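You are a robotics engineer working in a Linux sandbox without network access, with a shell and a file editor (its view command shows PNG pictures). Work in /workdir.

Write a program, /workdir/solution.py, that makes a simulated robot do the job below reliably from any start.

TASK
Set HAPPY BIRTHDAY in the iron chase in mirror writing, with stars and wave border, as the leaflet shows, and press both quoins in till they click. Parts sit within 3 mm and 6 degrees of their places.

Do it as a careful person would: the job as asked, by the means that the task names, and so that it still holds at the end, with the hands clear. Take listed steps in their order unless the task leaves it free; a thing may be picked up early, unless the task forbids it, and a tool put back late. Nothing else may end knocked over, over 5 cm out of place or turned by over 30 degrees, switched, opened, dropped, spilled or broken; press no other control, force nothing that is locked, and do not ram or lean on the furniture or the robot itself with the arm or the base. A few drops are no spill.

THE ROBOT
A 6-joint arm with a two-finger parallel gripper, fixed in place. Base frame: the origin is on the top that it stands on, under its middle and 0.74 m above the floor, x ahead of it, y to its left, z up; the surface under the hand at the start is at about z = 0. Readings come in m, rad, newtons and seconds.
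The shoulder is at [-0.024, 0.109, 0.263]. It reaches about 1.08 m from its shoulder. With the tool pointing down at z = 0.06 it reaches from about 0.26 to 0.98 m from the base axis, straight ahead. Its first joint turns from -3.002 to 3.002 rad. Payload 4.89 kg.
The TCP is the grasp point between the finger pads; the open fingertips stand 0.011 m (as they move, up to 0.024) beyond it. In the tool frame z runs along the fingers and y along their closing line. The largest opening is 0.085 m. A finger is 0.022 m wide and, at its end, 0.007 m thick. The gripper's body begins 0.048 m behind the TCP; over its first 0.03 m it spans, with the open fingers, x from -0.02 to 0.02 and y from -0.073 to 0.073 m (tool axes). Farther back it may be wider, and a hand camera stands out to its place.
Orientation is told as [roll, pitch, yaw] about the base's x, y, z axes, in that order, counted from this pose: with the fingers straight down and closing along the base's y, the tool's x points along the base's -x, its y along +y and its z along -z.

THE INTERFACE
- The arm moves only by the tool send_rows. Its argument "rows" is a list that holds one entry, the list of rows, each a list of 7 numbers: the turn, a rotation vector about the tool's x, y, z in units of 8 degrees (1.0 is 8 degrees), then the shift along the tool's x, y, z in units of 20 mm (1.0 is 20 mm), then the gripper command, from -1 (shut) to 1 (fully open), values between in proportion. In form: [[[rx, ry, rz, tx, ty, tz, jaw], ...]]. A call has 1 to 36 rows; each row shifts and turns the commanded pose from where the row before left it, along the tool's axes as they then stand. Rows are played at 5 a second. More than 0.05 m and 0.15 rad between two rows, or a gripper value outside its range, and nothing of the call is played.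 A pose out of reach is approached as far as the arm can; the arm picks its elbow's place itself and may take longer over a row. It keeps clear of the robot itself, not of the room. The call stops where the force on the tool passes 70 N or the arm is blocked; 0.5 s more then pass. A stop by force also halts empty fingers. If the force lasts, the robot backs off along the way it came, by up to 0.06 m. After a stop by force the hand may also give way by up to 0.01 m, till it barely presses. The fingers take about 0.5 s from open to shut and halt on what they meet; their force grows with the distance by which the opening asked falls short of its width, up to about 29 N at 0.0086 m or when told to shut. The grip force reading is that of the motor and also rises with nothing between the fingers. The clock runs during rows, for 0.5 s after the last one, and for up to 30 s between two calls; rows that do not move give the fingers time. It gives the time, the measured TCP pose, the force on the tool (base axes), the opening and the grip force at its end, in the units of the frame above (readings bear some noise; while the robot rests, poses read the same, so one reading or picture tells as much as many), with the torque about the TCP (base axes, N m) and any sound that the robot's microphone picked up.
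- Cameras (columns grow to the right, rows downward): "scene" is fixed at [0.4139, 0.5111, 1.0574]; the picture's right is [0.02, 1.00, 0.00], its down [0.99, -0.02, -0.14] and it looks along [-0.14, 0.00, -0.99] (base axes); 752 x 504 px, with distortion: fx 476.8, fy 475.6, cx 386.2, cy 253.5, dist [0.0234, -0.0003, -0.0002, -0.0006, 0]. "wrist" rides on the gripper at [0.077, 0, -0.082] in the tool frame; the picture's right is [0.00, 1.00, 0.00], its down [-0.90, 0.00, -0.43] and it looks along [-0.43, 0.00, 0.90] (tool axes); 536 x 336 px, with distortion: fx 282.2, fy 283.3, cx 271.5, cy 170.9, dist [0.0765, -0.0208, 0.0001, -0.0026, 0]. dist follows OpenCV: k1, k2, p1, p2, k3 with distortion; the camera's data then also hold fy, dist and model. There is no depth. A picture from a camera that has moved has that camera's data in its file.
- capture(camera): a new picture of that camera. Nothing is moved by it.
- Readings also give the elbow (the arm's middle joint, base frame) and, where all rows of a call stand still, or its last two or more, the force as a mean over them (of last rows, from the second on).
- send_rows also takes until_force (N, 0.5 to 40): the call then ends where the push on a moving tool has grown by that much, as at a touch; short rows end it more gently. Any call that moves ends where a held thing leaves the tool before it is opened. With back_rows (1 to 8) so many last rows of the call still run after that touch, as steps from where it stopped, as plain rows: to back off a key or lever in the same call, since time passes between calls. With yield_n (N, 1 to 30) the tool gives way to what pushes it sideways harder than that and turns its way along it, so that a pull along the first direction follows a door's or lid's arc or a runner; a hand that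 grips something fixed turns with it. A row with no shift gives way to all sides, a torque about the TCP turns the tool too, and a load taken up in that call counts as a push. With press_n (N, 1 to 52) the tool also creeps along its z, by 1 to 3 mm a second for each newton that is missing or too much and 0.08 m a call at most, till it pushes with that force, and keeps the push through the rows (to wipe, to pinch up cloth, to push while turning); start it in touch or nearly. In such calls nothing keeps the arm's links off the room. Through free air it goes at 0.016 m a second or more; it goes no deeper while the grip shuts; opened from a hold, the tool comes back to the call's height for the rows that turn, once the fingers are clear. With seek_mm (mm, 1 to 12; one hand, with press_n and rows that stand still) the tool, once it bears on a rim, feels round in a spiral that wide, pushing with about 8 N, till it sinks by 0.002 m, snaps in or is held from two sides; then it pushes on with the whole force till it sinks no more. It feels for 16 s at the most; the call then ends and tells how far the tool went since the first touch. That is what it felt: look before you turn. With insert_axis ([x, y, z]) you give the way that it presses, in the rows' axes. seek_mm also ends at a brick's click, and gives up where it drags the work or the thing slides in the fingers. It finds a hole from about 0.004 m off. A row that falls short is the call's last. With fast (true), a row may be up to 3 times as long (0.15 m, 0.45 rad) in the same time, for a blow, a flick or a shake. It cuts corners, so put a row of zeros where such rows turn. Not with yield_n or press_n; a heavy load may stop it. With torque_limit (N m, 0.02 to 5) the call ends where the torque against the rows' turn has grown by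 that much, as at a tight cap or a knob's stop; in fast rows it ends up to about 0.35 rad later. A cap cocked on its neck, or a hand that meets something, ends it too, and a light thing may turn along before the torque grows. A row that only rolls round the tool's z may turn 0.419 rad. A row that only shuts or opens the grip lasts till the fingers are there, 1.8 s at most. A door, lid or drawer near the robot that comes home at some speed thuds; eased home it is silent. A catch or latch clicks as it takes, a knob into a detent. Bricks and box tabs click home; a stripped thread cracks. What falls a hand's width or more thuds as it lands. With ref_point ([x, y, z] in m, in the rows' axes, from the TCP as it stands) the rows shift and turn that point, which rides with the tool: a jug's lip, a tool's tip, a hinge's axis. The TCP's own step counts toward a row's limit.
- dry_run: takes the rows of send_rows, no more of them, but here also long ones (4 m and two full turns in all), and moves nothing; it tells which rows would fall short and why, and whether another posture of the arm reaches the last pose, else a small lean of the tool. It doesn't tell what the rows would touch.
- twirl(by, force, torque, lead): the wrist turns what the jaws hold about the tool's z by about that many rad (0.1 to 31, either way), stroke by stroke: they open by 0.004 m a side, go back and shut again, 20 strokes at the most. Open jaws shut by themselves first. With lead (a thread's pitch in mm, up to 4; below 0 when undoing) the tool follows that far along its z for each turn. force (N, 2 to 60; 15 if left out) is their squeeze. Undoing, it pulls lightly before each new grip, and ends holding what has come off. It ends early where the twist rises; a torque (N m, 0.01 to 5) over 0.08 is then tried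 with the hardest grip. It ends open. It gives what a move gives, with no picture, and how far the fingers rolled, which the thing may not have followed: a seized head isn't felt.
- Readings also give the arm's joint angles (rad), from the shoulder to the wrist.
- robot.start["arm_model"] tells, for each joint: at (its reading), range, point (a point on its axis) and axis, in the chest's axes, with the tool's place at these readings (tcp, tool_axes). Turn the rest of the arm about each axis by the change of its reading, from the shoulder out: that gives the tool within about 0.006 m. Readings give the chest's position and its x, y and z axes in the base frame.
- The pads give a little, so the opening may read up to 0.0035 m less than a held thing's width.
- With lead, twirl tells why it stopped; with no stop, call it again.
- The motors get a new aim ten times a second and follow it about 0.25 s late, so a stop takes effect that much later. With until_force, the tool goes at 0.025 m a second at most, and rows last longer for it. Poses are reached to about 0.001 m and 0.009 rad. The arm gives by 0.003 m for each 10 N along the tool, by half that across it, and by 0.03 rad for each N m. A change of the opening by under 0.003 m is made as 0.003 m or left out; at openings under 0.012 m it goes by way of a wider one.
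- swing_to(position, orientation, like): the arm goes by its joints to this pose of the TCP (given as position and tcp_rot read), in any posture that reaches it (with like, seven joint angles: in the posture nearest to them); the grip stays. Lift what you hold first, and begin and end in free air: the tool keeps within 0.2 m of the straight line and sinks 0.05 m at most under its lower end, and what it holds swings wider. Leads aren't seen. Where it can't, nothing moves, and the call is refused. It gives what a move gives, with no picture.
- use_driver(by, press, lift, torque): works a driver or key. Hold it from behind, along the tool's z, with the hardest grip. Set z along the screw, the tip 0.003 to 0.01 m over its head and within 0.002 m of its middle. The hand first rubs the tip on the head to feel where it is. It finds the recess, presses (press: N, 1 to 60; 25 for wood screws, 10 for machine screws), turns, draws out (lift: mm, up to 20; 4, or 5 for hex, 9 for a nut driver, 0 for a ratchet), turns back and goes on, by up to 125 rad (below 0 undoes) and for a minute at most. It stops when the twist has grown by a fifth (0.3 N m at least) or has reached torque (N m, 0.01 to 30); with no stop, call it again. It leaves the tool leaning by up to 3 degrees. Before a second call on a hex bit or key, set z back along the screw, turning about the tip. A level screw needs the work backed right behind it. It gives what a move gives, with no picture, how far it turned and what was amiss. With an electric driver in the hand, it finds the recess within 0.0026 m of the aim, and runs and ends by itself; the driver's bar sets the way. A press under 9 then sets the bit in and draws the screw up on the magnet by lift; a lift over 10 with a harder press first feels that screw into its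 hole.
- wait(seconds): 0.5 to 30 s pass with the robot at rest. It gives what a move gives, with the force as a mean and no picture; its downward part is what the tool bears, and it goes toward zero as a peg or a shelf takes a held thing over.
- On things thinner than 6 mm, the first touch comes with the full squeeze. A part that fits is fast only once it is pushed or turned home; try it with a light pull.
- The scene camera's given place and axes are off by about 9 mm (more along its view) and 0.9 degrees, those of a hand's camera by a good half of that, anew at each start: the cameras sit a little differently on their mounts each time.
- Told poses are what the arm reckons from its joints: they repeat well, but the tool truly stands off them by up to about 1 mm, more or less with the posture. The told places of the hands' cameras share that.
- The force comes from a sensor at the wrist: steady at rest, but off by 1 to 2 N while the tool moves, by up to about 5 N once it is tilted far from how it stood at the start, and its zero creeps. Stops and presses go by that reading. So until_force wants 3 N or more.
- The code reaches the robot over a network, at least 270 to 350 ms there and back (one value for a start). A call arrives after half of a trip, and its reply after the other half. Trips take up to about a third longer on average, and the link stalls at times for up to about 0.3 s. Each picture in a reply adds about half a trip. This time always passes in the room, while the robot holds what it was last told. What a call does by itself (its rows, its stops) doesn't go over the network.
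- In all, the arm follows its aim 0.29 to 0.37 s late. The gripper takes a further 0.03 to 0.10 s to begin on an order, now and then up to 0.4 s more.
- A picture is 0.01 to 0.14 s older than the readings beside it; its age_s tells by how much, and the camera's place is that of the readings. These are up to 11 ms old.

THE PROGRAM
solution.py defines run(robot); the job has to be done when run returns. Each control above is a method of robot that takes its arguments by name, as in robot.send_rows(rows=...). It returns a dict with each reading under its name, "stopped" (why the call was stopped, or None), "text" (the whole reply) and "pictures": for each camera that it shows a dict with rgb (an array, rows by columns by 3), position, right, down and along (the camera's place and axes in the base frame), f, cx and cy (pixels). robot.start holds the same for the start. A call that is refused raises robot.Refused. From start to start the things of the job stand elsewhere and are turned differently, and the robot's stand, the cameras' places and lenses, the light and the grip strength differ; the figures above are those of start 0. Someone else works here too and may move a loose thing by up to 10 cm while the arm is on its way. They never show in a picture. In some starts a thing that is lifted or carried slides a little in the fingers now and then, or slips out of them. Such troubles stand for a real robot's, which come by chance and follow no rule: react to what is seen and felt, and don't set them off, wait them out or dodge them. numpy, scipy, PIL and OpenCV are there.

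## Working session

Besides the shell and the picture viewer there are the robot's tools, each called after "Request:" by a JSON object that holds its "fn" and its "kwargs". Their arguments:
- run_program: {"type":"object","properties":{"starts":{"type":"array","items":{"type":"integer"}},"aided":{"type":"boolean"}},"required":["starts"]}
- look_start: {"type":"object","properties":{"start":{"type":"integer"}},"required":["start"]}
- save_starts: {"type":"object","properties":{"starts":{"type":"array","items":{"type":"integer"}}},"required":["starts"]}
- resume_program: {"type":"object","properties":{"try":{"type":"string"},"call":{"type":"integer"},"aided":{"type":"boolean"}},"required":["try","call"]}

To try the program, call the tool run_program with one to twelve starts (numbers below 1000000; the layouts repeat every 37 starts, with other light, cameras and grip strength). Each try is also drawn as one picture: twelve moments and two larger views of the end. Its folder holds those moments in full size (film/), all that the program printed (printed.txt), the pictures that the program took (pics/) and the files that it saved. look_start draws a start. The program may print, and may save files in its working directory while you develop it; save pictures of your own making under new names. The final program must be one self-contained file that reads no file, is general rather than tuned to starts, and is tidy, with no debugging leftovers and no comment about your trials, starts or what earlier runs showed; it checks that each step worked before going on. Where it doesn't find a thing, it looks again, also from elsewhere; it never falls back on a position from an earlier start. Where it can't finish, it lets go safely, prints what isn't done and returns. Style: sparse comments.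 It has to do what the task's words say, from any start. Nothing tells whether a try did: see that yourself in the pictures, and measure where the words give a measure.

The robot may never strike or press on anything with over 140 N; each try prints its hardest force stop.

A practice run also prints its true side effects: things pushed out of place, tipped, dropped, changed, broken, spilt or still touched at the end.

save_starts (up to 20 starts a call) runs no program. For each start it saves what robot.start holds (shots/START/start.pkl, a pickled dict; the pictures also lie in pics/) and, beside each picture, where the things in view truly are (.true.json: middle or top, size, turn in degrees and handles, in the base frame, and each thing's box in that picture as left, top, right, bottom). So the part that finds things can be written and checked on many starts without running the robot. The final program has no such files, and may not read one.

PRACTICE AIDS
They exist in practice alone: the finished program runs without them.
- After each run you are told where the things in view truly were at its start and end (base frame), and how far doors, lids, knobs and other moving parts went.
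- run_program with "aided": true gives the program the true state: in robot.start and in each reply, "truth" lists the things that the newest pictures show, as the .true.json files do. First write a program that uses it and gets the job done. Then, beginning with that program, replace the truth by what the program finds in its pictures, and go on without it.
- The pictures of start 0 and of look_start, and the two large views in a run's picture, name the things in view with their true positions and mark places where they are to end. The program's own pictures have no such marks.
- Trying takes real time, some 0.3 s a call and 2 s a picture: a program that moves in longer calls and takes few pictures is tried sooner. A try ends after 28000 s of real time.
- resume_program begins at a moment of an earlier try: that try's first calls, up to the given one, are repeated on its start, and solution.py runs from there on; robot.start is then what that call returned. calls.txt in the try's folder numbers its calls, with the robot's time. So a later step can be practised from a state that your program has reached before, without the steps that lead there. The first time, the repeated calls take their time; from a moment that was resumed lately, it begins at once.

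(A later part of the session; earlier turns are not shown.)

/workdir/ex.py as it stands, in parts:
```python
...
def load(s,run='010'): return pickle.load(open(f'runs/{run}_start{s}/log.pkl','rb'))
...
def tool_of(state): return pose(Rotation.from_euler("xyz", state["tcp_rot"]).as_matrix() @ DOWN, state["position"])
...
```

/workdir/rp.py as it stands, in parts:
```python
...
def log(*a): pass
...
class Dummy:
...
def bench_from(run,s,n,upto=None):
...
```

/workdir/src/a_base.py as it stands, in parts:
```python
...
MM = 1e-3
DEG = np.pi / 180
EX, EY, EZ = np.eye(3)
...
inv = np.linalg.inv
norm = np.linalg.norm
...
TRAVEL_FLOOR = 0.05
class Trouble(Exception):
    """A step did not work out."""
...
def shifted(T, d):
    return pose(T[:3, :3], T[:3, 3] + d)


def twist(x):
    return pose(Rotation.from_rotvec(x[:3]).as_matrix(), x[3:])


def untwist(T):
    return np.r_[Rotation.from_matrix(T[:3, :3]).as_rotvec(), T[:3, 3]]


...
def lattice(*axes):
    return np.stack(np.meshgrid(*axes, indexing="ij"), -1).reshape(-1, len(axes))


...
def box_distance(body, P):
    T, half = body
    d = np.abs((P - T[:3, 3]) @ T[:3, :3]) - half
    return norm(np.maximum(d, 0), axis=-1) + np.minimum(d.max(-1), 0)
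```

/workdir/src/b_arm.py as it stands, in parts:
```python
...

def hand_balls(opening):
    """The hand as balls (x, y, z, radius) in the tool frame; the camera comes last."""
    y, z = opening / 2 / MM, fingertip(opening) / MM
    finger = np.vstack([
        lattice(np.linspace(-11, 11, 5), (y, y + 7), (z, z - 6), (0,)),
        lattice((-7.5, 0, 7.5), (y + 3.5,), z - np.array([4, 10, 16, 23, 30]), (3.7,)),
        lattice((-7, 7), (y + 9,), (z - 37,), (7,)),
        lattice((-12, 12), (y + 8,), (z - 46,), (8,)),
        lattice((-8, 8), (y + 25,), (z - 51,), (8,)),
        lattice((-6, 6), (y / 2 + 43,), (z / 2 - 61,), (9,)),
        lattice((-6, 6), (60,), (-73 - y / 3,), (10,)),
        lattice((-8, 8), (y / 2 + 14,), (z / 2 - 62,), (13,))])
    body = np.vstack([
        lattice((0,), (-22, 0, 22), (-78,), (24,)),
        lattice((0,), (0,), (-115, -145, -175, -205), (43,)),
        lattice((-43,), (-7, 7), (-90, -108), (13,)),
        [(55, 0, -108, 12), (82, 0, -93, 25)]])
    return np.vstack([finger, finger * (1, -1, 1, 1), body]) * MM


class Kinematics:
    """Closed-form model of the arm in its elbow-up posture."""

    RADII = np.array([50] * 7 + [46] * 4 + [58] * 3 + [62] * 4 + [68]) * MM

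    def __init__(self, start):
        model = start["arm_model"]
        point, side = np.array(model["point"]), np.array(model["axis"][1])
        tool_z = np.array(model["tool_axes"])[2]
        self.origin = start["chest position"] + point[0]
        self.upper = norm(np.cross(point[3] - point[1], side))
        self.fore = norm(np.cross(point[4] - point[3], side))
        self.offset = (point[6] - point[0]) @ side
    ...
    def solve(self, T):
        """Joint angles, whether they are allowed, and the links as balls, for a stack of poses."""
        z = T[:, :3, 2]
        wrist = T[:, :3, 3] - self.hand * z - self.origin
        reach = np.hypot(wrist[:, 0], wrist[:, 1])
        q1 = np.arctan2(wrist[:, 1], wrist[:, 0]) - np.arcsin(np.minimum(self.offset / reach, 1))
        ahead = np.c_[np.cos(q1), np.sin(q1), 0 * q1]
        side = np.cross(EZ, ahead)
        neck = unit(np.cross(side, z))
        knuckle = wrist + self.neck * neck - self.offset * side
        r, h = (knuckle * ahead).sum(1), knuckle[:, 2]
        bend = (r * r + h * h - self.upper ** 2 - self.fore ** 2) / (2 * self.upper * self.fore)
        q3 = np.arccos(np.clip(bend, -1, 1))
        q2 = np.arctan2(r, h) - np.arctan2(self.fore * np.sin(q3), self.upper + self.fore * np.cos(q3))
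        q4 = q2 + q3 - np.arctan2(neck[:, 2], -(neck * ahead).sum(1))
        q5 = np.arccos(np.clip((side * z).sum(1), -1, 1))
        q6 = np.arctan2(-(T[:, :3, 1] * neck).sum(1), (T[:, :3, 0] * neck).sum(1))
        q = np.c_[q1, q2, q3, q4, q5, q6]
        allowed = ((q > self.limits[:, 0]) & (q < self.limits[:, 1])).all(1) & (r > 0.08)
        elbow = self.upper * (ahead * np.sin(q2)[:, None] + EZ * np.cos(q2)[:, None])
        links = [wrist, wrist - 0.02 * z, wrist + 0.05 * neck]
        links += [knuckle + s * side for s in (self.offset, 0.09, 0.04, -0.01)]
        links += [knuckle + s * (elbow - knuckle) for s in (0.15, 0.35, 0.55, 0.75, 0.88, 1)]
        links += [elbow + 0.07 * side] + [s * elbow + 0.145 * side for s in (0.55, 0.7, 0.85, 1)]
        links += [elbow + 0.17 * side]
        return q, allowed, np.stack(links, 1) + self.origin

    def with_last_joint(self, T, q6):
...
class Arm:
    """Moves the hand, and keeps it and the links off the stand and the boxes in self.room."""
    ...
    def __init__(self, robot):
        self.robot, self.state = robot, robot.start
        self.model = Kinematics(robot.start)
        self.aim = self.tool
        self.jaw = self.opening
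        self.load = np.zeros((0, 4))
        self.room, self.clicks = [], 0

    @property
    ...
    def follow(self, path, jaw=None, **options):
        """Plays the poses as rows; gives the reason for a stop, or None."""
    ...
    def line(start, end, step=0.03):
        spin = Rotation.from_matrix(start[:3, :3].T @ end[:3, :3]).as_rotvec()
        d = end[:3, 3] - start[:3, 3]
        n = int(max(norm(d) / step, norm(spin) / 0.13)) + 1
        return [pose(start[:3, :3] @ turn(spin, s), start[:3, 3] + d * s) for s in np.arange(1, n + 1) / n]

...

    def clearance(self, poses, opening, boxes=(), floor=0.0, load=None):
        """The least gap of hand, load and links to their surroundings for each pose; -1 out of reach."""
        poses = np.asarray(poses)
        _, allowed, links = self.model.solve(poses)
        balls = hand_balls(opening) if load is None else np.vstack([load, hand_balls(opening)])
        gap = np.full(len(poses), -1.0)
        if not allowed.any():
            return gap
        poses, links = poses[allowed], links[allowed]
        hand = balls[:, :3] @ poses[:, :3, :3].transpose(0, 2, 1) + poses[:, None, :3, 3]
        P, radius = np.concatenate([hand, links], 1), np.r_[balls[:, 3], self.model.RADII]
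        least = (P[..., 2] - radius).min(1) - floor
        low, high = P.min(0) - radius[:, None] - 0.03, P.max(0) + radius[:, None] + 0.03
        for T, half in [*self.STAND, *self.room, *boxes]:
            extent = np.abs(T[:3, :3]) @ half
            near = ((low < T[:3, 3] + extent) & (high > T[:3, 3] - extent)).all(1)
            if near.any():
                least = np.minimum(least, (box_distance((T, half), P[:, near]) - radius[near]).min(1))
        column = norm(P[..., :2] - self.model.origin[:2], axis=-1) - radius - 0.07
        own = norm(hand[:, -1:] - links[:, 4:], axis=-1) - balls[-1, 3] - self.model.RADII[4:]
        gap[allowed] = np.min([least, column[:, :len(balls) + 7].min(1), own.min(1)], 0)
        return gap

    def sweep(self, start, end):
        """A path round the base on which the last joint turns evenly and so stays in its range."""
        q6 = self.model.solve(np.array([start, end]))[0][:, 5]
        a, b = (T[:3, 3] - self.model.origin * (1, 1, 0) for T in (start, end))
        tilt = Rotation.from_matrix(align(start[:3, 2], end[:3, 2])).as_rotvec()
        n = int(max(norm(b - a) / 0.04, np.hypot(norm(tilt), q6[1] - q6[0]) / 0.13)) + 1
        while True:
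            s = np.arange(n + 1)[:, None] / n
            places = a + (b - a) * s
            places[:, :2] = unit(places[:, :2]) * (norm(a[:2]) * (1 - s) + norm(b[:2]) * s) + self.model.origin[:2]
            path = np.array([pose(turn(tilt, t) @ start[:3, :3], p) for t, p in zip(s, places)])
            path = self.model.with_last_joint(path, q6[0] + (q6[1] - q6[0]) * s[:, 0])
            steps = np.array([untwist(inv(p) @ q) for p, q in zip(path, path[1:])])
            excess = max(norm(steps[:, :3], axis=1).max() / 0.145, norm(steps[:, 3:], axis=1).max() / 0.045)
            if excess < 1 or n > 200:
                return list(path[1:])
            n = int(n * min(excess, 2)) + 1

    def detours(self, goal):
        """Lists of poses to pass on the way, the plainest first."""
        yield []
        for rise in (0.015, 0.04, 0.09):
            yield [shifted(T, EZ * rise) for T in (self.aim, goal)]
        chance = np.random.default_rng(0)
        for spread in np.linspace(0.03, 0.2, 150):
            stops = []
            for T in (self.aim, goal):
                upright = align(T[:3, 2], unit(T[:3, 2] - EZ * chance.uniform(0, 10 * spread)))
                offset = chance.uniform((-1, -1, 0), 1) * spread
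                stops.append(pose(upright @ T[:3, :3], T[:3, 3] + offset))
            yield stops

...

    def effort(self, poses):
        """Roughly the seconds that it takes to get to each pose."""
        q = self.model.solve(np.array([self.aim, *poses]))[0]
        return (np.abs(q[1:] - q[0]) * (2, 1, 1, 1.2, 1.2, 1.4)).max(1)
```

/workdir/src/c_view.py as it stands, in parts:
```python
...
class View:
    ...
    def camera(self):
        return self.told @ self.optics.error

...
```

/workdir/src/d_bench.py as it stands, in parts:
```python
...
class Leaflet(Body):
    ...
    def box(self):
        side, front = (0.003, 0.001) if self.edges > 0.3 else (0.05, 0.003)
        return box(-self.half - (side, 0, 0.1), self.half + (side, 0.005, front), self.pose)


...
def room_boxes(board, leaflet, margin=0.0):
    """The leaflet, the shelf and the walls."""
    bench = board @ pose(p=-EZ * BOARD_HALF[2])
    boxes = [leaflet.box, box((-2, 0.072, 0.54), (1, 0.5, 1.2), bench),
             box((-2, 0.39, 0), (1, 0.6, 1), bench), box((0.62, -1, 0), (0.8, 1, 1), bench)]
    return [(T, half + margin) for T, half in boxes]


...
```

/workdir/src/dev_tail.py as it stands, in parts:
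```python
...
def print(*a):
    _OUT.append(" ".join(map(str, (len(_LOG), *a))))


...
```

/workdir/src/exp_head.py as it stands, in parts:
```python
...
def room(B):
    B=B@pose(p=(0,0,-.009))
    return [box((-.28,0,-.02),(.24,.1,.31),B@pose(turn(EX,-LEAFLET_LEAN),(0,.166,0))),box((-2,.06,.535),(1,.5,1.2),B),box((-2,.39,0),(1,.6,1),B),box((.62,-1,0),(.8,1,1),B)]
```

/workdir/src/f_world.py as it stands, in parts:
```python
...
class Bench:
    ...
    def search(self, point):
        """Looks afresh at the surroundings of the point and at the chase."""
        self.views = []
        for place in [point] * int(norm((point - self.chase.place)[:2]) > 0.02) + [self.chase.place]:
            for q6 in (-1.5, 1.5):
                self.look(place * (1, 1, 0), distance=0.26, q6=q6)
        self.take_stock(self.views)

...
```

View /workdir/v/a.png

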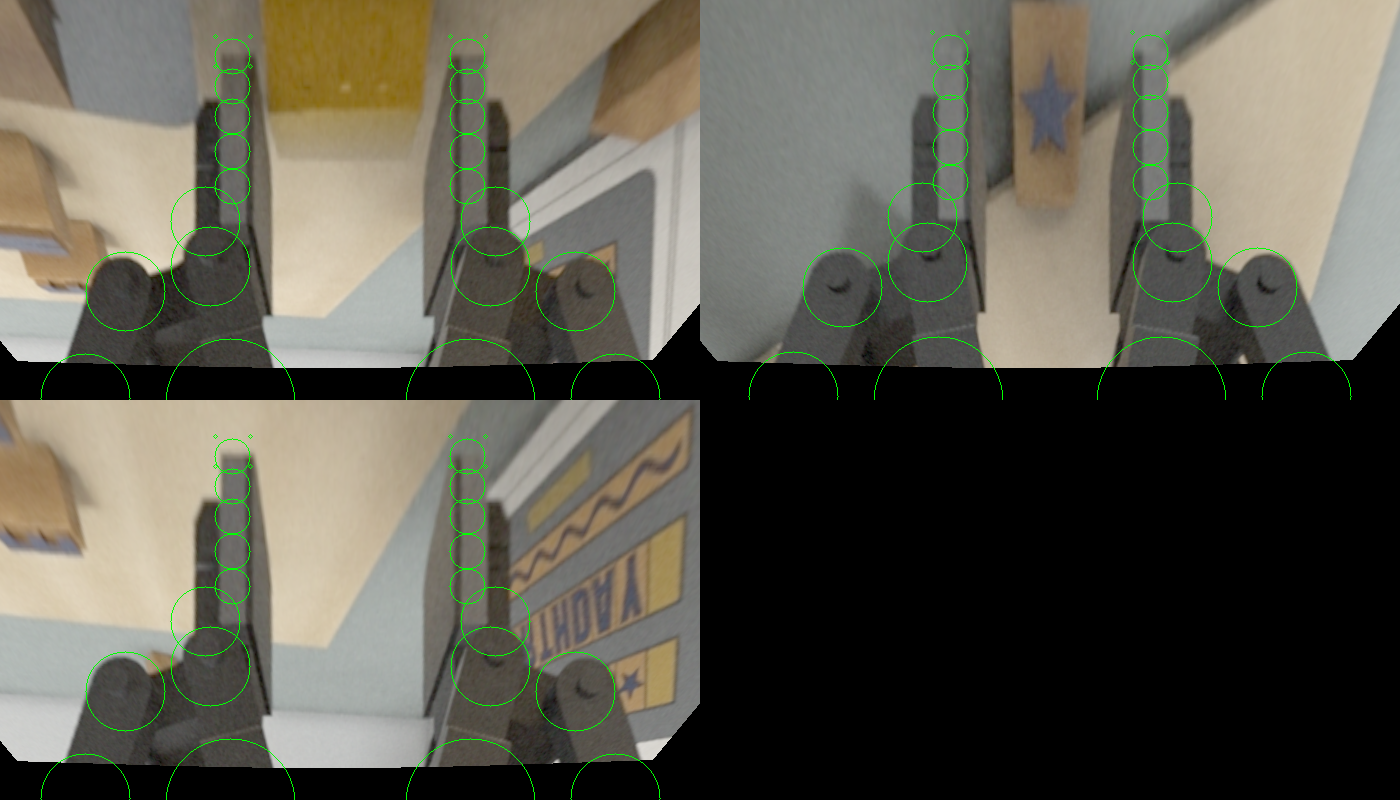

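```bash
cd /workdir; python3 - <<'EOF'
p='src/a_base.py';s=open(p).read()
s=s.replace('''        lattice((-7, 7), (y + 9,), (z - 37,), (7,)),
''','''        lattice((-5, 5), (y + 9.5,), z - np.array([11, 17, 24]), (3.3,)),
        lattice((-7, 7), (y + 9,), (z - 35,), (7,)),
''')
s=s.replace('''def hand_balls(opening):
    """The hand as balls (x, y, z, radius) in the tool frame; the camera comes last."""''','''def hand_balls(opening):
    """The hand as balls (x, y, z, radius) in the tool frame; the body's 13 come last, and of these the camera."""''')
open(p,'w').write(s)
p='src/d_bench.py';s=open(p).read()
s=s.replace("box((-2, 0.072, 0.54), (1, 0.5, 1.2), bench)","box((-2, 0.07, 0.535), (1, 0.5, 0.57), bench)")
open(p,'w').write(s)

p='src/b_arm.py';s=open(p).read()
s=s.replace('''    RADII = np.array([50] * 7 + [46] * 4 + [58] * 3 + [62] * 4 + [68]) * MM
''','''    WRIST, FOREARM, UPPER_ARM = np.s_[:7], np.s_[4:14], np.s_[14:22]
    RADII = np.array([50] * 7 + [46] * 4 + [58] * 3 + [62] * 8 + [22] * 10) * MM
''')
s=s.replace('''        links += [elbow + 0.07 * side] + [s * elbow + 0.145 * side for s in (0.55, 0.7, 0.85, 1)]
        links += [elbow + 0.17 * side]
        return q, allowed, np.stack(links, 1) + self.origin
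''','''        links += [elbow + 0.07 * side] + [s * elbow + 0.145 * side for s in (0, 0.2, 0.4, 0.6, 0.7, 0.8, 0.9, 1)]
        links += [elbow + 0.205 * side + 0.04 * (ahead * np.cos(a) + EZ * np.sin(a)) for a in np.arange(10) * 36 * DEG]
        return q, allowed, np.stack(links, 1) + self.origin

    def forward(self, q):
        """The tool's poses for a stack of joint angles."""
        q1, q2, q3, q4, q5, q6 = q.T[..., None]
        ahead = EX * np.cos(q1) + EY * np.sin(q1)
        side = np.cross(EZ, ahead)
        knuckle = sum(length * (ahead * np.sin(a) + EZ * np.cos(a)) for length, a in ((self.upper, q2), (self.fore, q2 + q3)))
        neck = EZ * np.sin(q2 + q3 - q4) - ahead * np.cos(q2 + q3 - q4)
        z = side * np.cos(q5) + np.cross(neck, side) * np.sin(q5)
        x = neck * np.cos(q6) + np.cross(z, neck) * np.sin(q6)
        T = np.tile(np.eye(4), (len(q), 1, 1))
        T[:, :3] = np.stack([x, np.cross(z, x), z, self.origin + knuckle + self.offset * side - self.neck * neck + self.hand * z], -1)
        return T
''')
s=s.replace('''        self.room, self.clicks = [], 0
''','''        self.room, self.shunned, self.clicks = [], [], 0
''')
old=s[s.index("    def clearance(self"):s.index("    def sweep(self")]
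new='''    def clearance(self, poses, opening, boxes=(), floor=0.0, load=None):
        """The least gap of hand, load and links to their surroundings for each pose; -1 out of reach."""
        poses, model = np.asarray(poses), self.model
        q, allowed, links = model.solve(poses)
        balls = hand_balls(opening) if load is None else np.vstack([load, hand_balls(opening)])
        gap = np.full(len(poses), -1.0)
        if not allowed.any():
            return gap
        poses, q, links = poses[allowed], q[allowed], links[allowed]
        hand = balls[:, :3] @ poses[:, :3, :3].transpose(0, 2, 1) + poses[:, None, :3, 3]
        P, radius = np.concatenate([hand, links], 1), np.r_[balls[:, 3], model.RADII]
        gaps = [(P[..., 2] - radius).min(1) - floor]
        low, high = P.min(0) - radius[:, None] - 0.03, P.max(0) + radius[:, None] + 0.03
        for T, half in [*self.STAND, *self.room, *boxes]:
            extent = np.abs(T[:3, :3]) @ half
            near = ((low < T[:3, 3] + extent) & (high > T[:3, 3] - extent)).all(1)
            if near.any():
                gaps.append((box_distance((T, half), P[:, near]) - radius[near]).min(1))
        end = np.s_[len(balls) - 13:len(balls) + model.WRIST.stop]
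        gaps.append((norm(P[:, :end.stop, :2] - model.origin[:2], axis=-1) - radius[:end.stop]).min(1) - 0.07)
        for mine, others in ((np.s_[len(balls) - 1:len(balls)], model.FOREARM), (end, model.UPPER_ARM)):
            apart = norm(P[:, mine, None] - links[:, None, others], axis=-1) - radius[mine, None] - model.RADII[others]
            gaps.append(apart.min((1, 2)))
        gaps += [0.2 * (norm(q - failed, axis=1) - 0.08) for failed in self.shunned]
        gap[allowed] = np.min(gaps, 0)
        return gap

    def shun(self, T):
        """Keeps later plans away from a pose that did not work out."""
        self.shunned.append(self.model.solve(T[None])[0][0])

'''
s=s.replace(old,new)
old=s[s.index("    def detours(self"):s.index("    def effort(self")]
new='''    def swing(self, a, b):
        """A path on which all joints turn evenly."""
        n = int(np.abs(b - a) @ (1, 1, 1, 1, 1, 1) / 0.14 + np.abs(b - a) @ (1, 0.9, 0.5, 0.3, 0.3, 0) / 0.06) + 1
        return list(self.model.forward(np.linspace(a, b, n + 1)[1:]))

    def explore(self, goal, passable):
        """Grows trees of joint angles from both ends till they meet; gives the shortened path, or None."""
        chance, ends = np.random.default_rng(len(self.shunned)), self.model.solve(np.array([self.aim, goal]))[0]
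        low, high = np.clip([ends.min(0) - 0.7, ends.max(0) + 0.7], *self.model.limits.T)
        trees = [[[q]] for q in ends]

        def linked(a, b):
            return passable([self.model.forward(a[None])[0], *self.swing(a, b)])

        def nearest(tree, q):
            return min(tree, key=lambda branch: norm(branch[-1] - q))

        for k in range(500):
            wish = chance.uniform(low, high)
            branch = nearest(trees[k % 2], wish)
            q = branch[-1] + (wish - branch[-1]) * min(chance.uniform(0.1, 0.8) / norm(wish - branch[-1]), 1)
            if not linked(branch[-1], q):
                continue
            trees[k % 2].append([*branch, q])
            head, tail = (nearest(tree, q) for tree in trees)
            if linked(head[-1], tail[-1]):
                stops, path = head + tail[::-1], []
                while len(stops) > 1:
                    far = next((i for i in range(len(stops) - 1, 1, -1) if linked(stops[0], stops[i])), 1)
                    path, stops = path + self.swing(stops[0], stops[far]), stops[far:]
                return path
        return None

    def route(self, goal, boxes=()):
        opening = max(self.opening, self.jaw)
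        needed = min(0.008, self.clearance([goal], opening, boxes, TRAVEL_FLOOR, self.load)[0] - 0.001)

        def passable(path):
            """Free all along, or getting freer and freer from a tight start."""
            gap = self.clearance(path, opening, boxes, TRAVEL_FLOOR, self.load)
            return gap[-1] > -1 and (gap > np.minimum(np.maximum.accumulate(gap) - 0.0005, needed)).all()

        if needed > -1:
            for rise in (0, 0.015, 0.04, 0.09):
                stops = [self.aim, *[shifted(T, EZ * rise) for T in (self.aim, goal) if rise], goal]
                path = [T for a, b in zip(stops, stops[1:]) for T in self.sweep(a, b)]
                if passable([self.aim, *path]):
                    return path
            path = self.explore(goal, passable)
            if path:
                return path
        self.shun(goal)
        raise Trouble("no free path")

    def travel(self, goal, boxes=(), jaw=None):
        """Goes through free air; there the commanded pose is the measured one, whatever earlier pushes left."""
        if jaw is not None:
            self.jaw = jaw
        for _ in range(3):
            path = [self.aim, *self.route(goal, boxes)]
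            stopped = self.follow(path[1:])
            if stopped:
                if "left the tool" not in stopped:
                    self.back_out(path, "blocked" in stopped)
                raise Trouble(stopped)
            miss = untwist(inv(self.aim) @ self.tool)
            if norm(miss[3:]) < 0.003:
                self.aim = self.aim @ twist(0.15 * miss)
                return
            log("short", miss)
            self.follow([self.aim] * 2)
            self.aim = self.tool
        raise Trouble("the arm fell short")

    def back_out(self, path, blocked):
        """Goes a little way back along a path on which the arm was stopped."""
        k = np.argmin([norm(untwist(inv(T) @ self.tool) * (0.3, 0.3, 0.3, 1, 1, 1)) for T in path])
        log("BACK OUT", self.state["text"][:400], np.array(self.state["joint angles"]).tolist())
        self.shun(path[min(k + 1, len(path) - 1)])
        self.follow(self.line(self.aim, path[max(k - 1, 0)]) + path[max(k - 3, 0):max(k - 1, 0)][::-1])
        if blocked:
            self.room[1:] = [(T, half + 0.005) for T, half in self.room[1:]]

'''
s=s.replace(old,new)
open(p,'w').write(s)
EOF
python3 - <<'EOF'
exec(open('/workdir/rp.py').read())
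import re
st,B,out=pickle.load(open('runs/009_start22/dry.pkl','rb'));arm=Arm(Dummy(st));R=[];okg=[]
m=arm.model;q=np.random.default_rng(0).uniform(*m.limits.T,(2000,6));q2,al,_=m.solve(m.forward(q));print(al.mean(),np.abs(q2-q)[al].max(0), (np.abs(q2-q)[al].max(1)>1e-6).mean())
w=0
for a,b in zip(q[:300],q[1:301]):
    P=arm.swing(a,a+(b-a)*np.random.rand(6)**4);P=[m.forward(a[None])[0]]+P;S=np.array([untwist(inv(x)@y) for x,y in zip(P,P[1:])]);w=np.maximum(w,[norm(S[:,:3],axis=1).max(),norm(S[:,3:],axis=1).max()])
print(w,len(hand_balls(.03)))
for path,text in out:
    g=arm.clearance(path,.05,(),-1)
    mm=re.search(r'fall short: row (\d+).*?\(row \d+: ([^;]*); short by ([\d.]+) m',text)
    if mm: k=int(mm[1])-1;R.append((round(g[k]*1e3),mm[2][:40],mm[3],np.round(arm.model.solve(path[k:k+1])[0][0],2).tolist()))
    else: okg.append(g.min())
print(len(R),np.percentile(okg,[0,5,25,50])*1e3)
for r in sorted(R,reverse=True)[:5]: print(r)
b=bench_from('013',25,47)
T=tool_of({'position': [0.179, 0.7308, 0.0432], 'tcp_rot': [-0.002, -0.522, 1.044]})
print(b.arm.clearance([T],.04,[b.chase.box]))
EOF
```

```text
0.69 [4.768 2.359 1.052 5.312 2.147 5.368] 0.12173913043478261
[0.131 0.042] 107
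73 [-37.134 -27.037  -6.819  22.629]
(1, "the arm would meet the robot's body", '0.01', [-1.51, 0.9, 2.57, 4.14, 1.87, 2.63])
(-3, "the arm would meet the robot's body", '0.023', [-1.81, 0.24, 2.32, 1.55, 1.89, 0.63])
(-4, "the arm would meet the robot's body", '0.012', [-1.01, 0.33, 2.74, 3.06, 2.48, -1.05])
(-6, "the arm would meet the robot's body", '0.006', [-1.92, 0.3, 1.89, 2.18, 1.59, 2.61])
(-7, "the arm would meet the robot's body", '0.005', [-1.89, -0.03, 2.33, 2.2, 1.52, 1.31])
[0.004]
```

```bash
cd /workdir; wc -l src/*.py; cat build.sh; cat src/a_base.py src/b_arm.py
```

```text
    81 src/a_base.py
   290 src/b_arm.py
   270 src/c_view.py
   148 src/d_bench.py
    60 src/dev_tail.py
   164 src/e_parts.py
    67 src/exp_data.py
    27 src/exp_dry.py
    33 src/exp_head.py
    59 src/exp_survey.py
   324 src/f_world.py
   248 src/g_plan.py
   375 src/h_job.py
  2146 total
#!/bin/bash
cd /workdir; cat src/?_*.py > solution.py
[ "$1" = dev ] && cat src/dev_tail.py >> solution.py
python3 -m py_compile solution.py
"""Sets HAPPY BIRTHDAY in the chase, with stars and wave border, and locks it with both quoins."""
from functools import cache, cached_property
from itertools import islice

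import cv2
import numpy as np
from scipy.ndimage import gaussian_filter1d, map_coordinates, minimum_filter1d
from scipy.spatial.transform import Rotation

MM = 1e-3
DEG = np.pi / 180
EX, EY, EZ = np.eye(3)
DOWN = np.diag([-1.0, 1.0, -1.0])
inv = np.linalg.inv
norm = np.linalg.norm

BOARD_HALF = np.array([370, 145, 4.5]) * MM
CHASE_HALF = np.array([100.6, 84, 9.5]) * MM
LEAFLET_SLOPE = 60 * DEG
TRAVEL_FLOOR = 0.05


class Trouble(Exception):
    """A step did not work out."""


def turn(axis, angle):
    return Rotation.from_rotvec(np.asarray(axis, float) * angle).as_matrix()


def pose(R=np.eye(3), p=(0, 0, 0)):
    T = np.eye(4)
    T[:3, :3], T[:3, 3] = R, p
    return T


def shifted(T, d):
    return pose(T[:3, :3], T[:3, 3] + d)


def twist(x):
    return pose(Rotation.from_rotvec(x[:3]).as_matrix(), x[3:])


def untwist(T):
    return np.r_[Rotation.from_matrix(T[:3, :3]).as_rotvec(), T[:3, 3]]


def apply(T, P):
    return np.asarray(P) @ T[:3, :3].T + T[:3, 3]


def unit(v):
    return v / np.maximum(norm(v, axis=-1, keepdims=True), 1e-12)


def align(a, b):
    """The least rotation that takes direction a to direction b."""
    axis = np.cross(a + 1e-9 * EX, b)
    return turn(unit(axis), np.arctan2(norm(axis), a @ b))


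def lattice(*axes):
    return np.stack(np.meshgrid(*axes, indexing="ij"), -1).reshape(-1, len(axes))


def corners(half):
    return lattice(*[(-h, h) for h in half])


def box(low, high, frame=np.eye(4)):
    """A box as the pose of its middle and its half sizes."""
    return frame @ pose(p=np.add(low, high) / 2), np.subtract(high, low) / 2


def box_distance(body, P):
    T, half = body
    d = np.abs((P - T[:3, 3]) @ T[:3, :3]) - half
    return norm(np.maximum(d, 0), axis=-1) + np.minimum(d.max(-1), 0)


def fingertip(opening):
    """How far the fingertips stand beyond the TCP."""
    return np.sqrt(0.0575 ** 2 - (opening / 2 - 0.0057) ** 2) - 0.033


def hand_balls(opening):
    """The hand as balls (x, y, z, radius) in the tool frame; the camera comes last."""
    y, z = opening / 2 / MM, fingertip(opening) / MM
    finger = np.vstack([
        lattice(np.linspace(-11, 11, 5), (y, y + 7), (z, z - 6), (0,)),
        lattice((-7.5, 0, 7.5), (y + 3.5,), z - np.array([4, 10, 16, 23, 30]), (3.7,)),
        lattice((-7, 7), (y + 9,), (z - 37,), (7,)),
        lattice((-12, 12), (y + 8,), (z - 46,), (8,)),
        lattice((-8, 8), (y + 25,), (z - 51,), (8,)),
        lattice((-6, 6), (y / 2 + 43,), (z / 2 - 61,), (9,)),
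        lattice((-6, 6), (60,), (-73 - y / 3,), (10,)),
        lattice((-8, 8), (y / 2 + 14,), (z / 2 - 62,), (13,))])
    body = np.vstack([
        lattice((0,), (-22, 0, 22), (-78,), (24,)),
        lattice((0,), (0,), (-115, -145, -175, -205), (43,)),
        lattice((-43,), (-7, 7), (-90, -108), (13,)),
        [(55, 0, -108, 12), (82, 0, -93, 25)]])
    return np.vstack([finger, finger * (1, -1, 1, 1), body]) * MM


class Kinematics:
    """Closed-form model of the arm in its elbow-up posture."""

    WRIST, FOREARM, UPPER_ARM = np.s_[:7], np.s_[4:14], np.s_[14:22]
    RADII = np.array([50] * 7 + [46] * 4 + [58] * 3 + [62] * 8 + [22] * 10) * MM

    def __init__(self, start):
        model = start["arm_model"]
        point, side = np.array(model["point"]), np.array(model["axis"][1])
        tool_z = np.array(model["tool_axes"])[2]
        self.origin = start["chest position"] + point[0]
        self.upper = norm(np.cross(point[3] - point[1], side))
        self.fore = norm(np.cross(point[4] - point[3], side))
        self.offset = (point[6] - point[0]) @ side
        self.neck = norm(np.cross(point[5] - point[6], tool_z))
        self.hand = (model["tcp"] - point[5]) @ tool_z
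        self.limits = np.delete(model["range"], 2, 0) + [
            (0.1, -0.1), (0.1, -0.1), (0.25, -0.1), (0.1, -0.1), (3.4, -0.3), (0.06, -0.06)]

    def solve(self, T):
        """Joint angles, whether they are allowed, and the links as balls, for a stack of poses."""
        z = T[:, :3, 2]
        wrist = T[:, :3, 3] - self.hand * z - self.origin
        reach = np.hypot(wrist[:, 0], wrist[:, 1])
        q1 = np.arctan2(wrist[:, 1], wrist[:, 0]) - np.arcsin(np.minimum(self.offset / reach, 1))
        ahead = np.c_[np.cos(q1), np.sin(q1), 0 * q1]
        side = np.cross(EZ, ahead)
        neck = unit(np.cross(side, z))
        knuckle = wrist + self.neck * neck - self.offset * side
        r, h = (knuckle * ahead).sum(1), knuckle[:, 2]
        bend = (r * r + h * h - self.upper ** 2 - self.fore ** 2) / (2 * self.upper * self.fore)
        q3 = np.arccos(np.clip(bend, -1, 1))
        q2 = np.arctan2(r, h) - np.arctan2(self.fore * np.sin(q3), self.upper + self.fore * np.cos(q3))
        q4 = q2 + q3 - np.arctan2(neck[:, 2], -(neck * ahead).sum(1))
        q5 = np.arccos(np.clip((side * z).sum(1), -1, 1))
        q6 = np.arctan2(-(T[:, :3, 1] * neck).sum(1), (T[:, :3, 0] * neck).sum(1))
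        q = np.c_[q1, q2, q3, q4, q5, q6]
        allowed = ((q > self.limits[:, 0]) & (q < self.limits[:, 1])).all(1) & (r > 0.08)
        elbow = self.upper * (ahead * np.sin(q2)[:, None] + EZ * np.cos(q2)[:, None])
        links = [wrist, wrist - 0.02 * z, wrist + 0.05 * neck]
        links += [knuckle + s * side for s in (self.offset, 0.09, 0.04, -0.01)]
        links += [knuckle + s * (elbow - knuckle) for s in (0.15, 0.35, 0.55, 0.75, 0.88, 1)]
        links += [elbow + 0.07 * side] + [s * elbow + 0.145 * side for s in (0, 0.2, 0.4, 0.6, 0.7, 0.8, 0.9, 1)]
        links += [elbow + 0.205 * side + 0.04 * (ahead * np.cos(a) + EZ * np.sin(a)) for a in np.arange(10) * 36 * DEG]
        return q, allowed, np.stack(links, 1) + self.origin

    def forward(self, q):
        """The tool's poses for a stack of joint angles."""
        q1, q2, q3, q4, q5, q6 = q.T[..., None]
        ahead = EX * np.cos(q1) + EY * np.sin(q1)
        side = np.cross(EZ, ahead)
        knuckle = sum(length * (ahead * np.sin(a) + EZ * np.cos(a)) for length, a in ((self.upper, q2), (self.fore, q2 + q3)))
        neck = EZ * np.sin(q2 + q3 - q4) - ahead * np.cos(q2 + q3 - q4)
        z = side * np.cos(q5) + np.cross(neck, side) * np.sin(q5)
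        x = neck * np.cos(q6) + np.cross(z, neck) * np.sin(q6)
        T = np.tile(np.eye(4), (len(q), 1, 1))
        T[:, :3] = np.stack([x, np.cross(z, x), z, self.origin + knuckle + self.offset * side - self.neck * neck + self.hand * z], -1)
        return T

    def with_last_joint(self, T, q6):
        now = self.solve(T)[0][:, 5]
        return T @ np.array([pose(turn(EZ, a)) for a in q6 - now])


class Arm:
    """Moves the hand, and keeps it and the links off the stand and the boxes in self.room."""

    STAND = [box((-0.13, -0.226, 0), (0.156, 0.116, 0.106)), box((-0.125, -0.217, 0), (-0.051, -0.143, 1))]

    def __init__(self, robot):
        self.robot, self.state = robot, robot.start
        self.model = Kinematics(robot.start)
        self.aim = self.tool
        self.jaw = self.opening
        self.load = np.zeros((0, 4))
        self.room, self.shunned, self.clicks = [], [], 0

    @property
    def tool(self):
        return pose(Rotation.from_euler("xyz", self.state["tcp_rot"]).as_matrix() @ DOWN, self.state["position"])

    @property
    def opening(self):
        return self.state["opening"]

    def follow(self, path, jaw=None, **options):
        """Plays the poses as rows; gives the reason for a stop, or None."""
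        if jaw is not None:
            self.jaw = jaw
        command = float(np.clip(self.jaw / 0.0425 - 1, -1, 1))
        for i in range(0, len(path), 36):
            chain = [self.aim, *path[i:i + 36]]
            steps = [untwist(inv(a) @ b) for a, b in zip(chain, chain[1:])]
            rows = [[*map(float, s[:3] / (8 * DEG)), *map(float, s[3:] / 0.02), command] for s in steps]
            self.state = self.robot.send_rows(rows=[rows], **options)
            self.clicks += any(sound in str(self.state.get("heard")) for sound in ("snap", "click"))
            stopped = self.state["stopped"] or ("out of reach" if "out of reach" in self.state["text"] else None)
            if stopped and "row's line" in stopped:
                self.aim = self.nearest_on(chain)
            elif stopped or "press_n" in options:
                self.aim = self.tool
            else:
                self.aim = chain[-1]
            if stopped:
                return stopped
        return None

    def nearest_on(self, chain):
        here, spots = self.tool[:3, 3], []
        for a, b in zip(chain, chain[1:]):
            d = b[:3, 3] - a[:3, 3]
            spots.append(shifted(a, d * np.clip((here - a[:3, 3]) @ d / max(d @ d, 1e-12), 0, 1)))
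        return min(spots, key=lambda T: norm(T[:3, 3] - here))

    @staticmethod
    def line(start, end, step=0.03):
        spin = Rotation.from_matrix(start[:3, :3].T @ end[:3, :3]).as_rotvec()
        d = end[:3, 3] - start[:3, 3]
        n = int(max(norm(d) / step, norm(spin) / 0.13)) + 1
        return [pose(start[:3, :3] @ turn(spin, s), start[:3, 3] + d * s) for s in np.arange(1, n + 1) / n]

    def move(self, goal, step=0.03, jaw=None, **options):
        return self.follow(self.line(self.aim, goal, step), jaw, **options)

    def grip(self, opening):
        self.follow([self.aim] * 2, opening)

    def clearance(self, poses, opening, boxes=(), floor=0.0, load=None):
        """The least gap of hand, load and links to their surroundings for each pose; -1 out of reach."""
        poses, model = np.asarray(poses), self.model
        q, allowed, links = model.solve(poses)
        balls = hand_balls(opening) if load is None else np.vstack([load, hand_balls(opening)])
        gap = np.full(len(poses), -1.0)
        if not allowed.any():
            return gap
        poses, q, links = poses[allowed], q[allowed], links[allowed]
        hand = balls[:, :3] @ poses[:, :3, :3].transpose(0, 2, 1) + poses[:, None, :3, 3]
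        P, radius = np.concatenate([hand, links], 1), np.r_[balls[:, 3], model.RADII]
        gaps = [(P[..., 2] - radius).min(1) - floor]
        low, high = P.min(0) - radius[:, None] - 0.03, P.max(0) + radius[:, None] + 0.03
        for T, half in [*self.STAND, *self.room, *boxes]:
            extent = np.abs(T[:3, :3]) @ half
            near = ((low < T[:3, 3] + extent) & (high > T[:3, 3] - extent)).all(1)
            if near.any():
                gaps.append((box_distance((T, half), P[:, near]) - radius[near]).min(1))
        end = np.s_[len(balls) - 13:len(balls) + model.WRIST.stop]
        gaps.append((norm(P[:, :end.stop, :2] - model.origin[:2], axis=-1) - radius[:end.stop]).min(1) - 0.07)
        for mine, others in ((np.s_[len(balls) - 1:len(balls)], model.FOREARM), (end, model.UPPER_ARM)):
            apart = norm(P[:, mine, None] - links[:, None, others], axis=-1) - radius[mine, None] - model.RADII[others]
            gaps.append(apart.min((1, 2)))
        gaps += [0.2 * (norm(q - failed, axis=1) - 0.08) for failed in self.shunned]
        gap[allowed] = np.min(gaps, 0)
        return gap

    def shun(self, T):
        """Keeps later plans away from a pose that did not work out."""
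        self.shunned.append(self.model.solve(T[None])[0][0])

    def sweep(self, start, end):
        """A path round the base on which the last joint turns evenly and so stays in its range."""
        q6 = self.model.solve(np.array([start, end]))[0][:, 5]
        a, b = (T[:3, 3] - self.model.origin * (1, 1, 0) for T in (start, end))
        tilt = Rotation.from_matrix(align(start[:3, 2], end[:3, 2])).as_rotvec()
        n = int(max(norm(b - a) / 0.04, np.hypot(norm(tilt), q6[1] - q6[0]) / 0.13)) + 1
        while True:
            s = np.arange(n + 1)[:, None] / n
            places = a + (b - a) * s
            places[:, :2] = unit(places[:, :2]) * (norm(a[:2]) * (1 - s) + norm(b[:2]) * s) + self.model.origin[:2]
            path = np.array([pose(turn(tilt, t) @ start[:3, :3], p) for t, p in zip(s, places)])
            path = self.model.with_last_joint(path, q6[0] + (q6[1] - q6[0]) * s[:, 0])
            steps = np.array([untwist(inv(p) @ q) for p, q in zip(path, path[1:])])
            excess = max(norm(steps[:, :3], axis=1).max() / 0.145, norm(steps[:, 3:], axis=1).max() / 0.045)
            if excess < 1 or n > 200:
                return list(path[1:])
            n = int(n * min(excess, 2)) + 1

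    def swing(self, a, b):
        """A path on which all joints turn evenly."""
        n = int(np.abs(b - a) @ (1, 1, 1, 1, 1, 1) / 0.14 + np.abs(b - a) @ (1, 0.9, 0.5, 0.3, 0.3, 0) / 0.06) + 1
        return list(self.model.forward(np.linspace(a, b, n + 1)[1:]))

    def explore(self, goal, passable):
        """Grows trees of joint angles from both ends till they meet; gives the shortened path, or None."""
        chance, ends = np.random.default_rng(len(self.shunned)), self.model.solve(np.array([self.aim, goal]))[0]
        low, high = np.clip([ends.min(0) - 0.7, ends.max(0) + 0.7], *self.model.limits.T)
        trees = [[[q]] for q in ends]

        def linked(a, b):
            return passable([self.model.forward(a[None])[0], *self.swing(a, b)])

        def nearest(tree, q):
            return min(tree, key=lambda branch: norm(branch[-1] - q))

        for k in range(500):
            wish = chance.uniform(low, high)
            branch = nearest(trees[k % 2], wish)
            q = branch[-1] + (wish - branch[-1]) * min(chance.uniform(0.1, 0.8) / norm(wish - branch[-1]), 1)
            if not linked(branch[-1], q):
                continue
            trees[k % 2].append([*branch, q])
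            head, tail = (nearest(tree, q) for tree in trees)
            if linked(head[-1], tail[-1]):
                stops, path = head + tail[::-1], []
                while len(stops) > 1:
                    far = next((i for i in range(len(stops) - 1, 1, -1) if linked(stops[0], stops[i])), 1)
                    path, stops = path + self.swing(stops[0], stops[far]), stops[far:]
                return path
        return None

    def route(self, goal, boxes=()):
        opening = max(self.opening, self.jaw)
        needed = min(0.008, self.clearance([goal], opening, boxes, TRAVEL_FLOOR, self.load)[0] - 0.001)

        def passable(path):
            """Free all along, or getting freer and freer from a tight start."""
            gap = self.clearance(path, opening, boxes, TRAVEL_FLOOR, self.load)
            return gap[-1] > -1 and (gap > np.minimum(np.maximum.accumulate(gap) - 0.0005, needed)).all()

        if needed > -1:
            for rise in (0, 0.015, 0.04, 0.09):
                stops = [self.aim, *[shifted(T, EZ * rise) for T in (self.aim, goal) if rise], goal]
                path = [T for a, b in zip(stops, stops[1:]) for T in self.sweep(a, b)]
                if passable([self.aim, *path]):
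                    return path
            path = self.explore(goal, passable)
            if path:
                return path
        self.shun(goal)
        raise Trouble("no free path")

    def travel(self, goal, boxes=(), jaw=None):
        """Goes through free air; there the commanded pose is the measured one, whatever earlier pushes left."""
        if jaw is not None:
            self.jaw = jaw
        for _ in range(3):
            path = [self.aim, *self.route(goal, boxes)]
            stopped = self.follow(path[1:])
            if stopped:
                if "left the tool" not in stopped:
                    self.back_out(path, "blocked" in stopped)
                raise Trouble(stopped)
            miss = untwist(inv(self.aim) @ self.tool)
            if norm(miss[3:]) < 0.003:
                self.aim = self.aim @ twist(0.15 * miss)
                return
            log("short", miss)
            self.follow([self.aim] * 2)
            self.aim = self.tool
        raise Trouble("the arm fell short")

    def back_out(self, path, blocked):
        """Goes a little way back along a path on which the arm was stopped."""
        k = np.argmin([norm(untwist(inv(T) @ self.tool) * (0.3, 0.3, 0.3, 1, 1, 1)) for T in path])
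        log("BACK OUT", self.state["text"][:400], np.array(self.state["joint angles"]).tolist())
        self.shun(path[min(k + 1, len(path) - 1)])
        self.follow(self.line(self.aim, path[max(k - 1, 0)]) + path[max(k - 3, 0):max(k - 1, 0)][::-1])
        if blocked:
            self.room[1:] = [(T, half + 0.005) for T, half in self.room[1:]]

    def effort(self, poses):
        """Roughly the seconds that it takes to get to each pose."""
        q = self.model.solve(np.array([self.aim, *poses]))[0]
        return (np.abs(q[1:] - q[0]) * (2, 1, 1, 1.2, 1.2, 1.4)).max(1)
```

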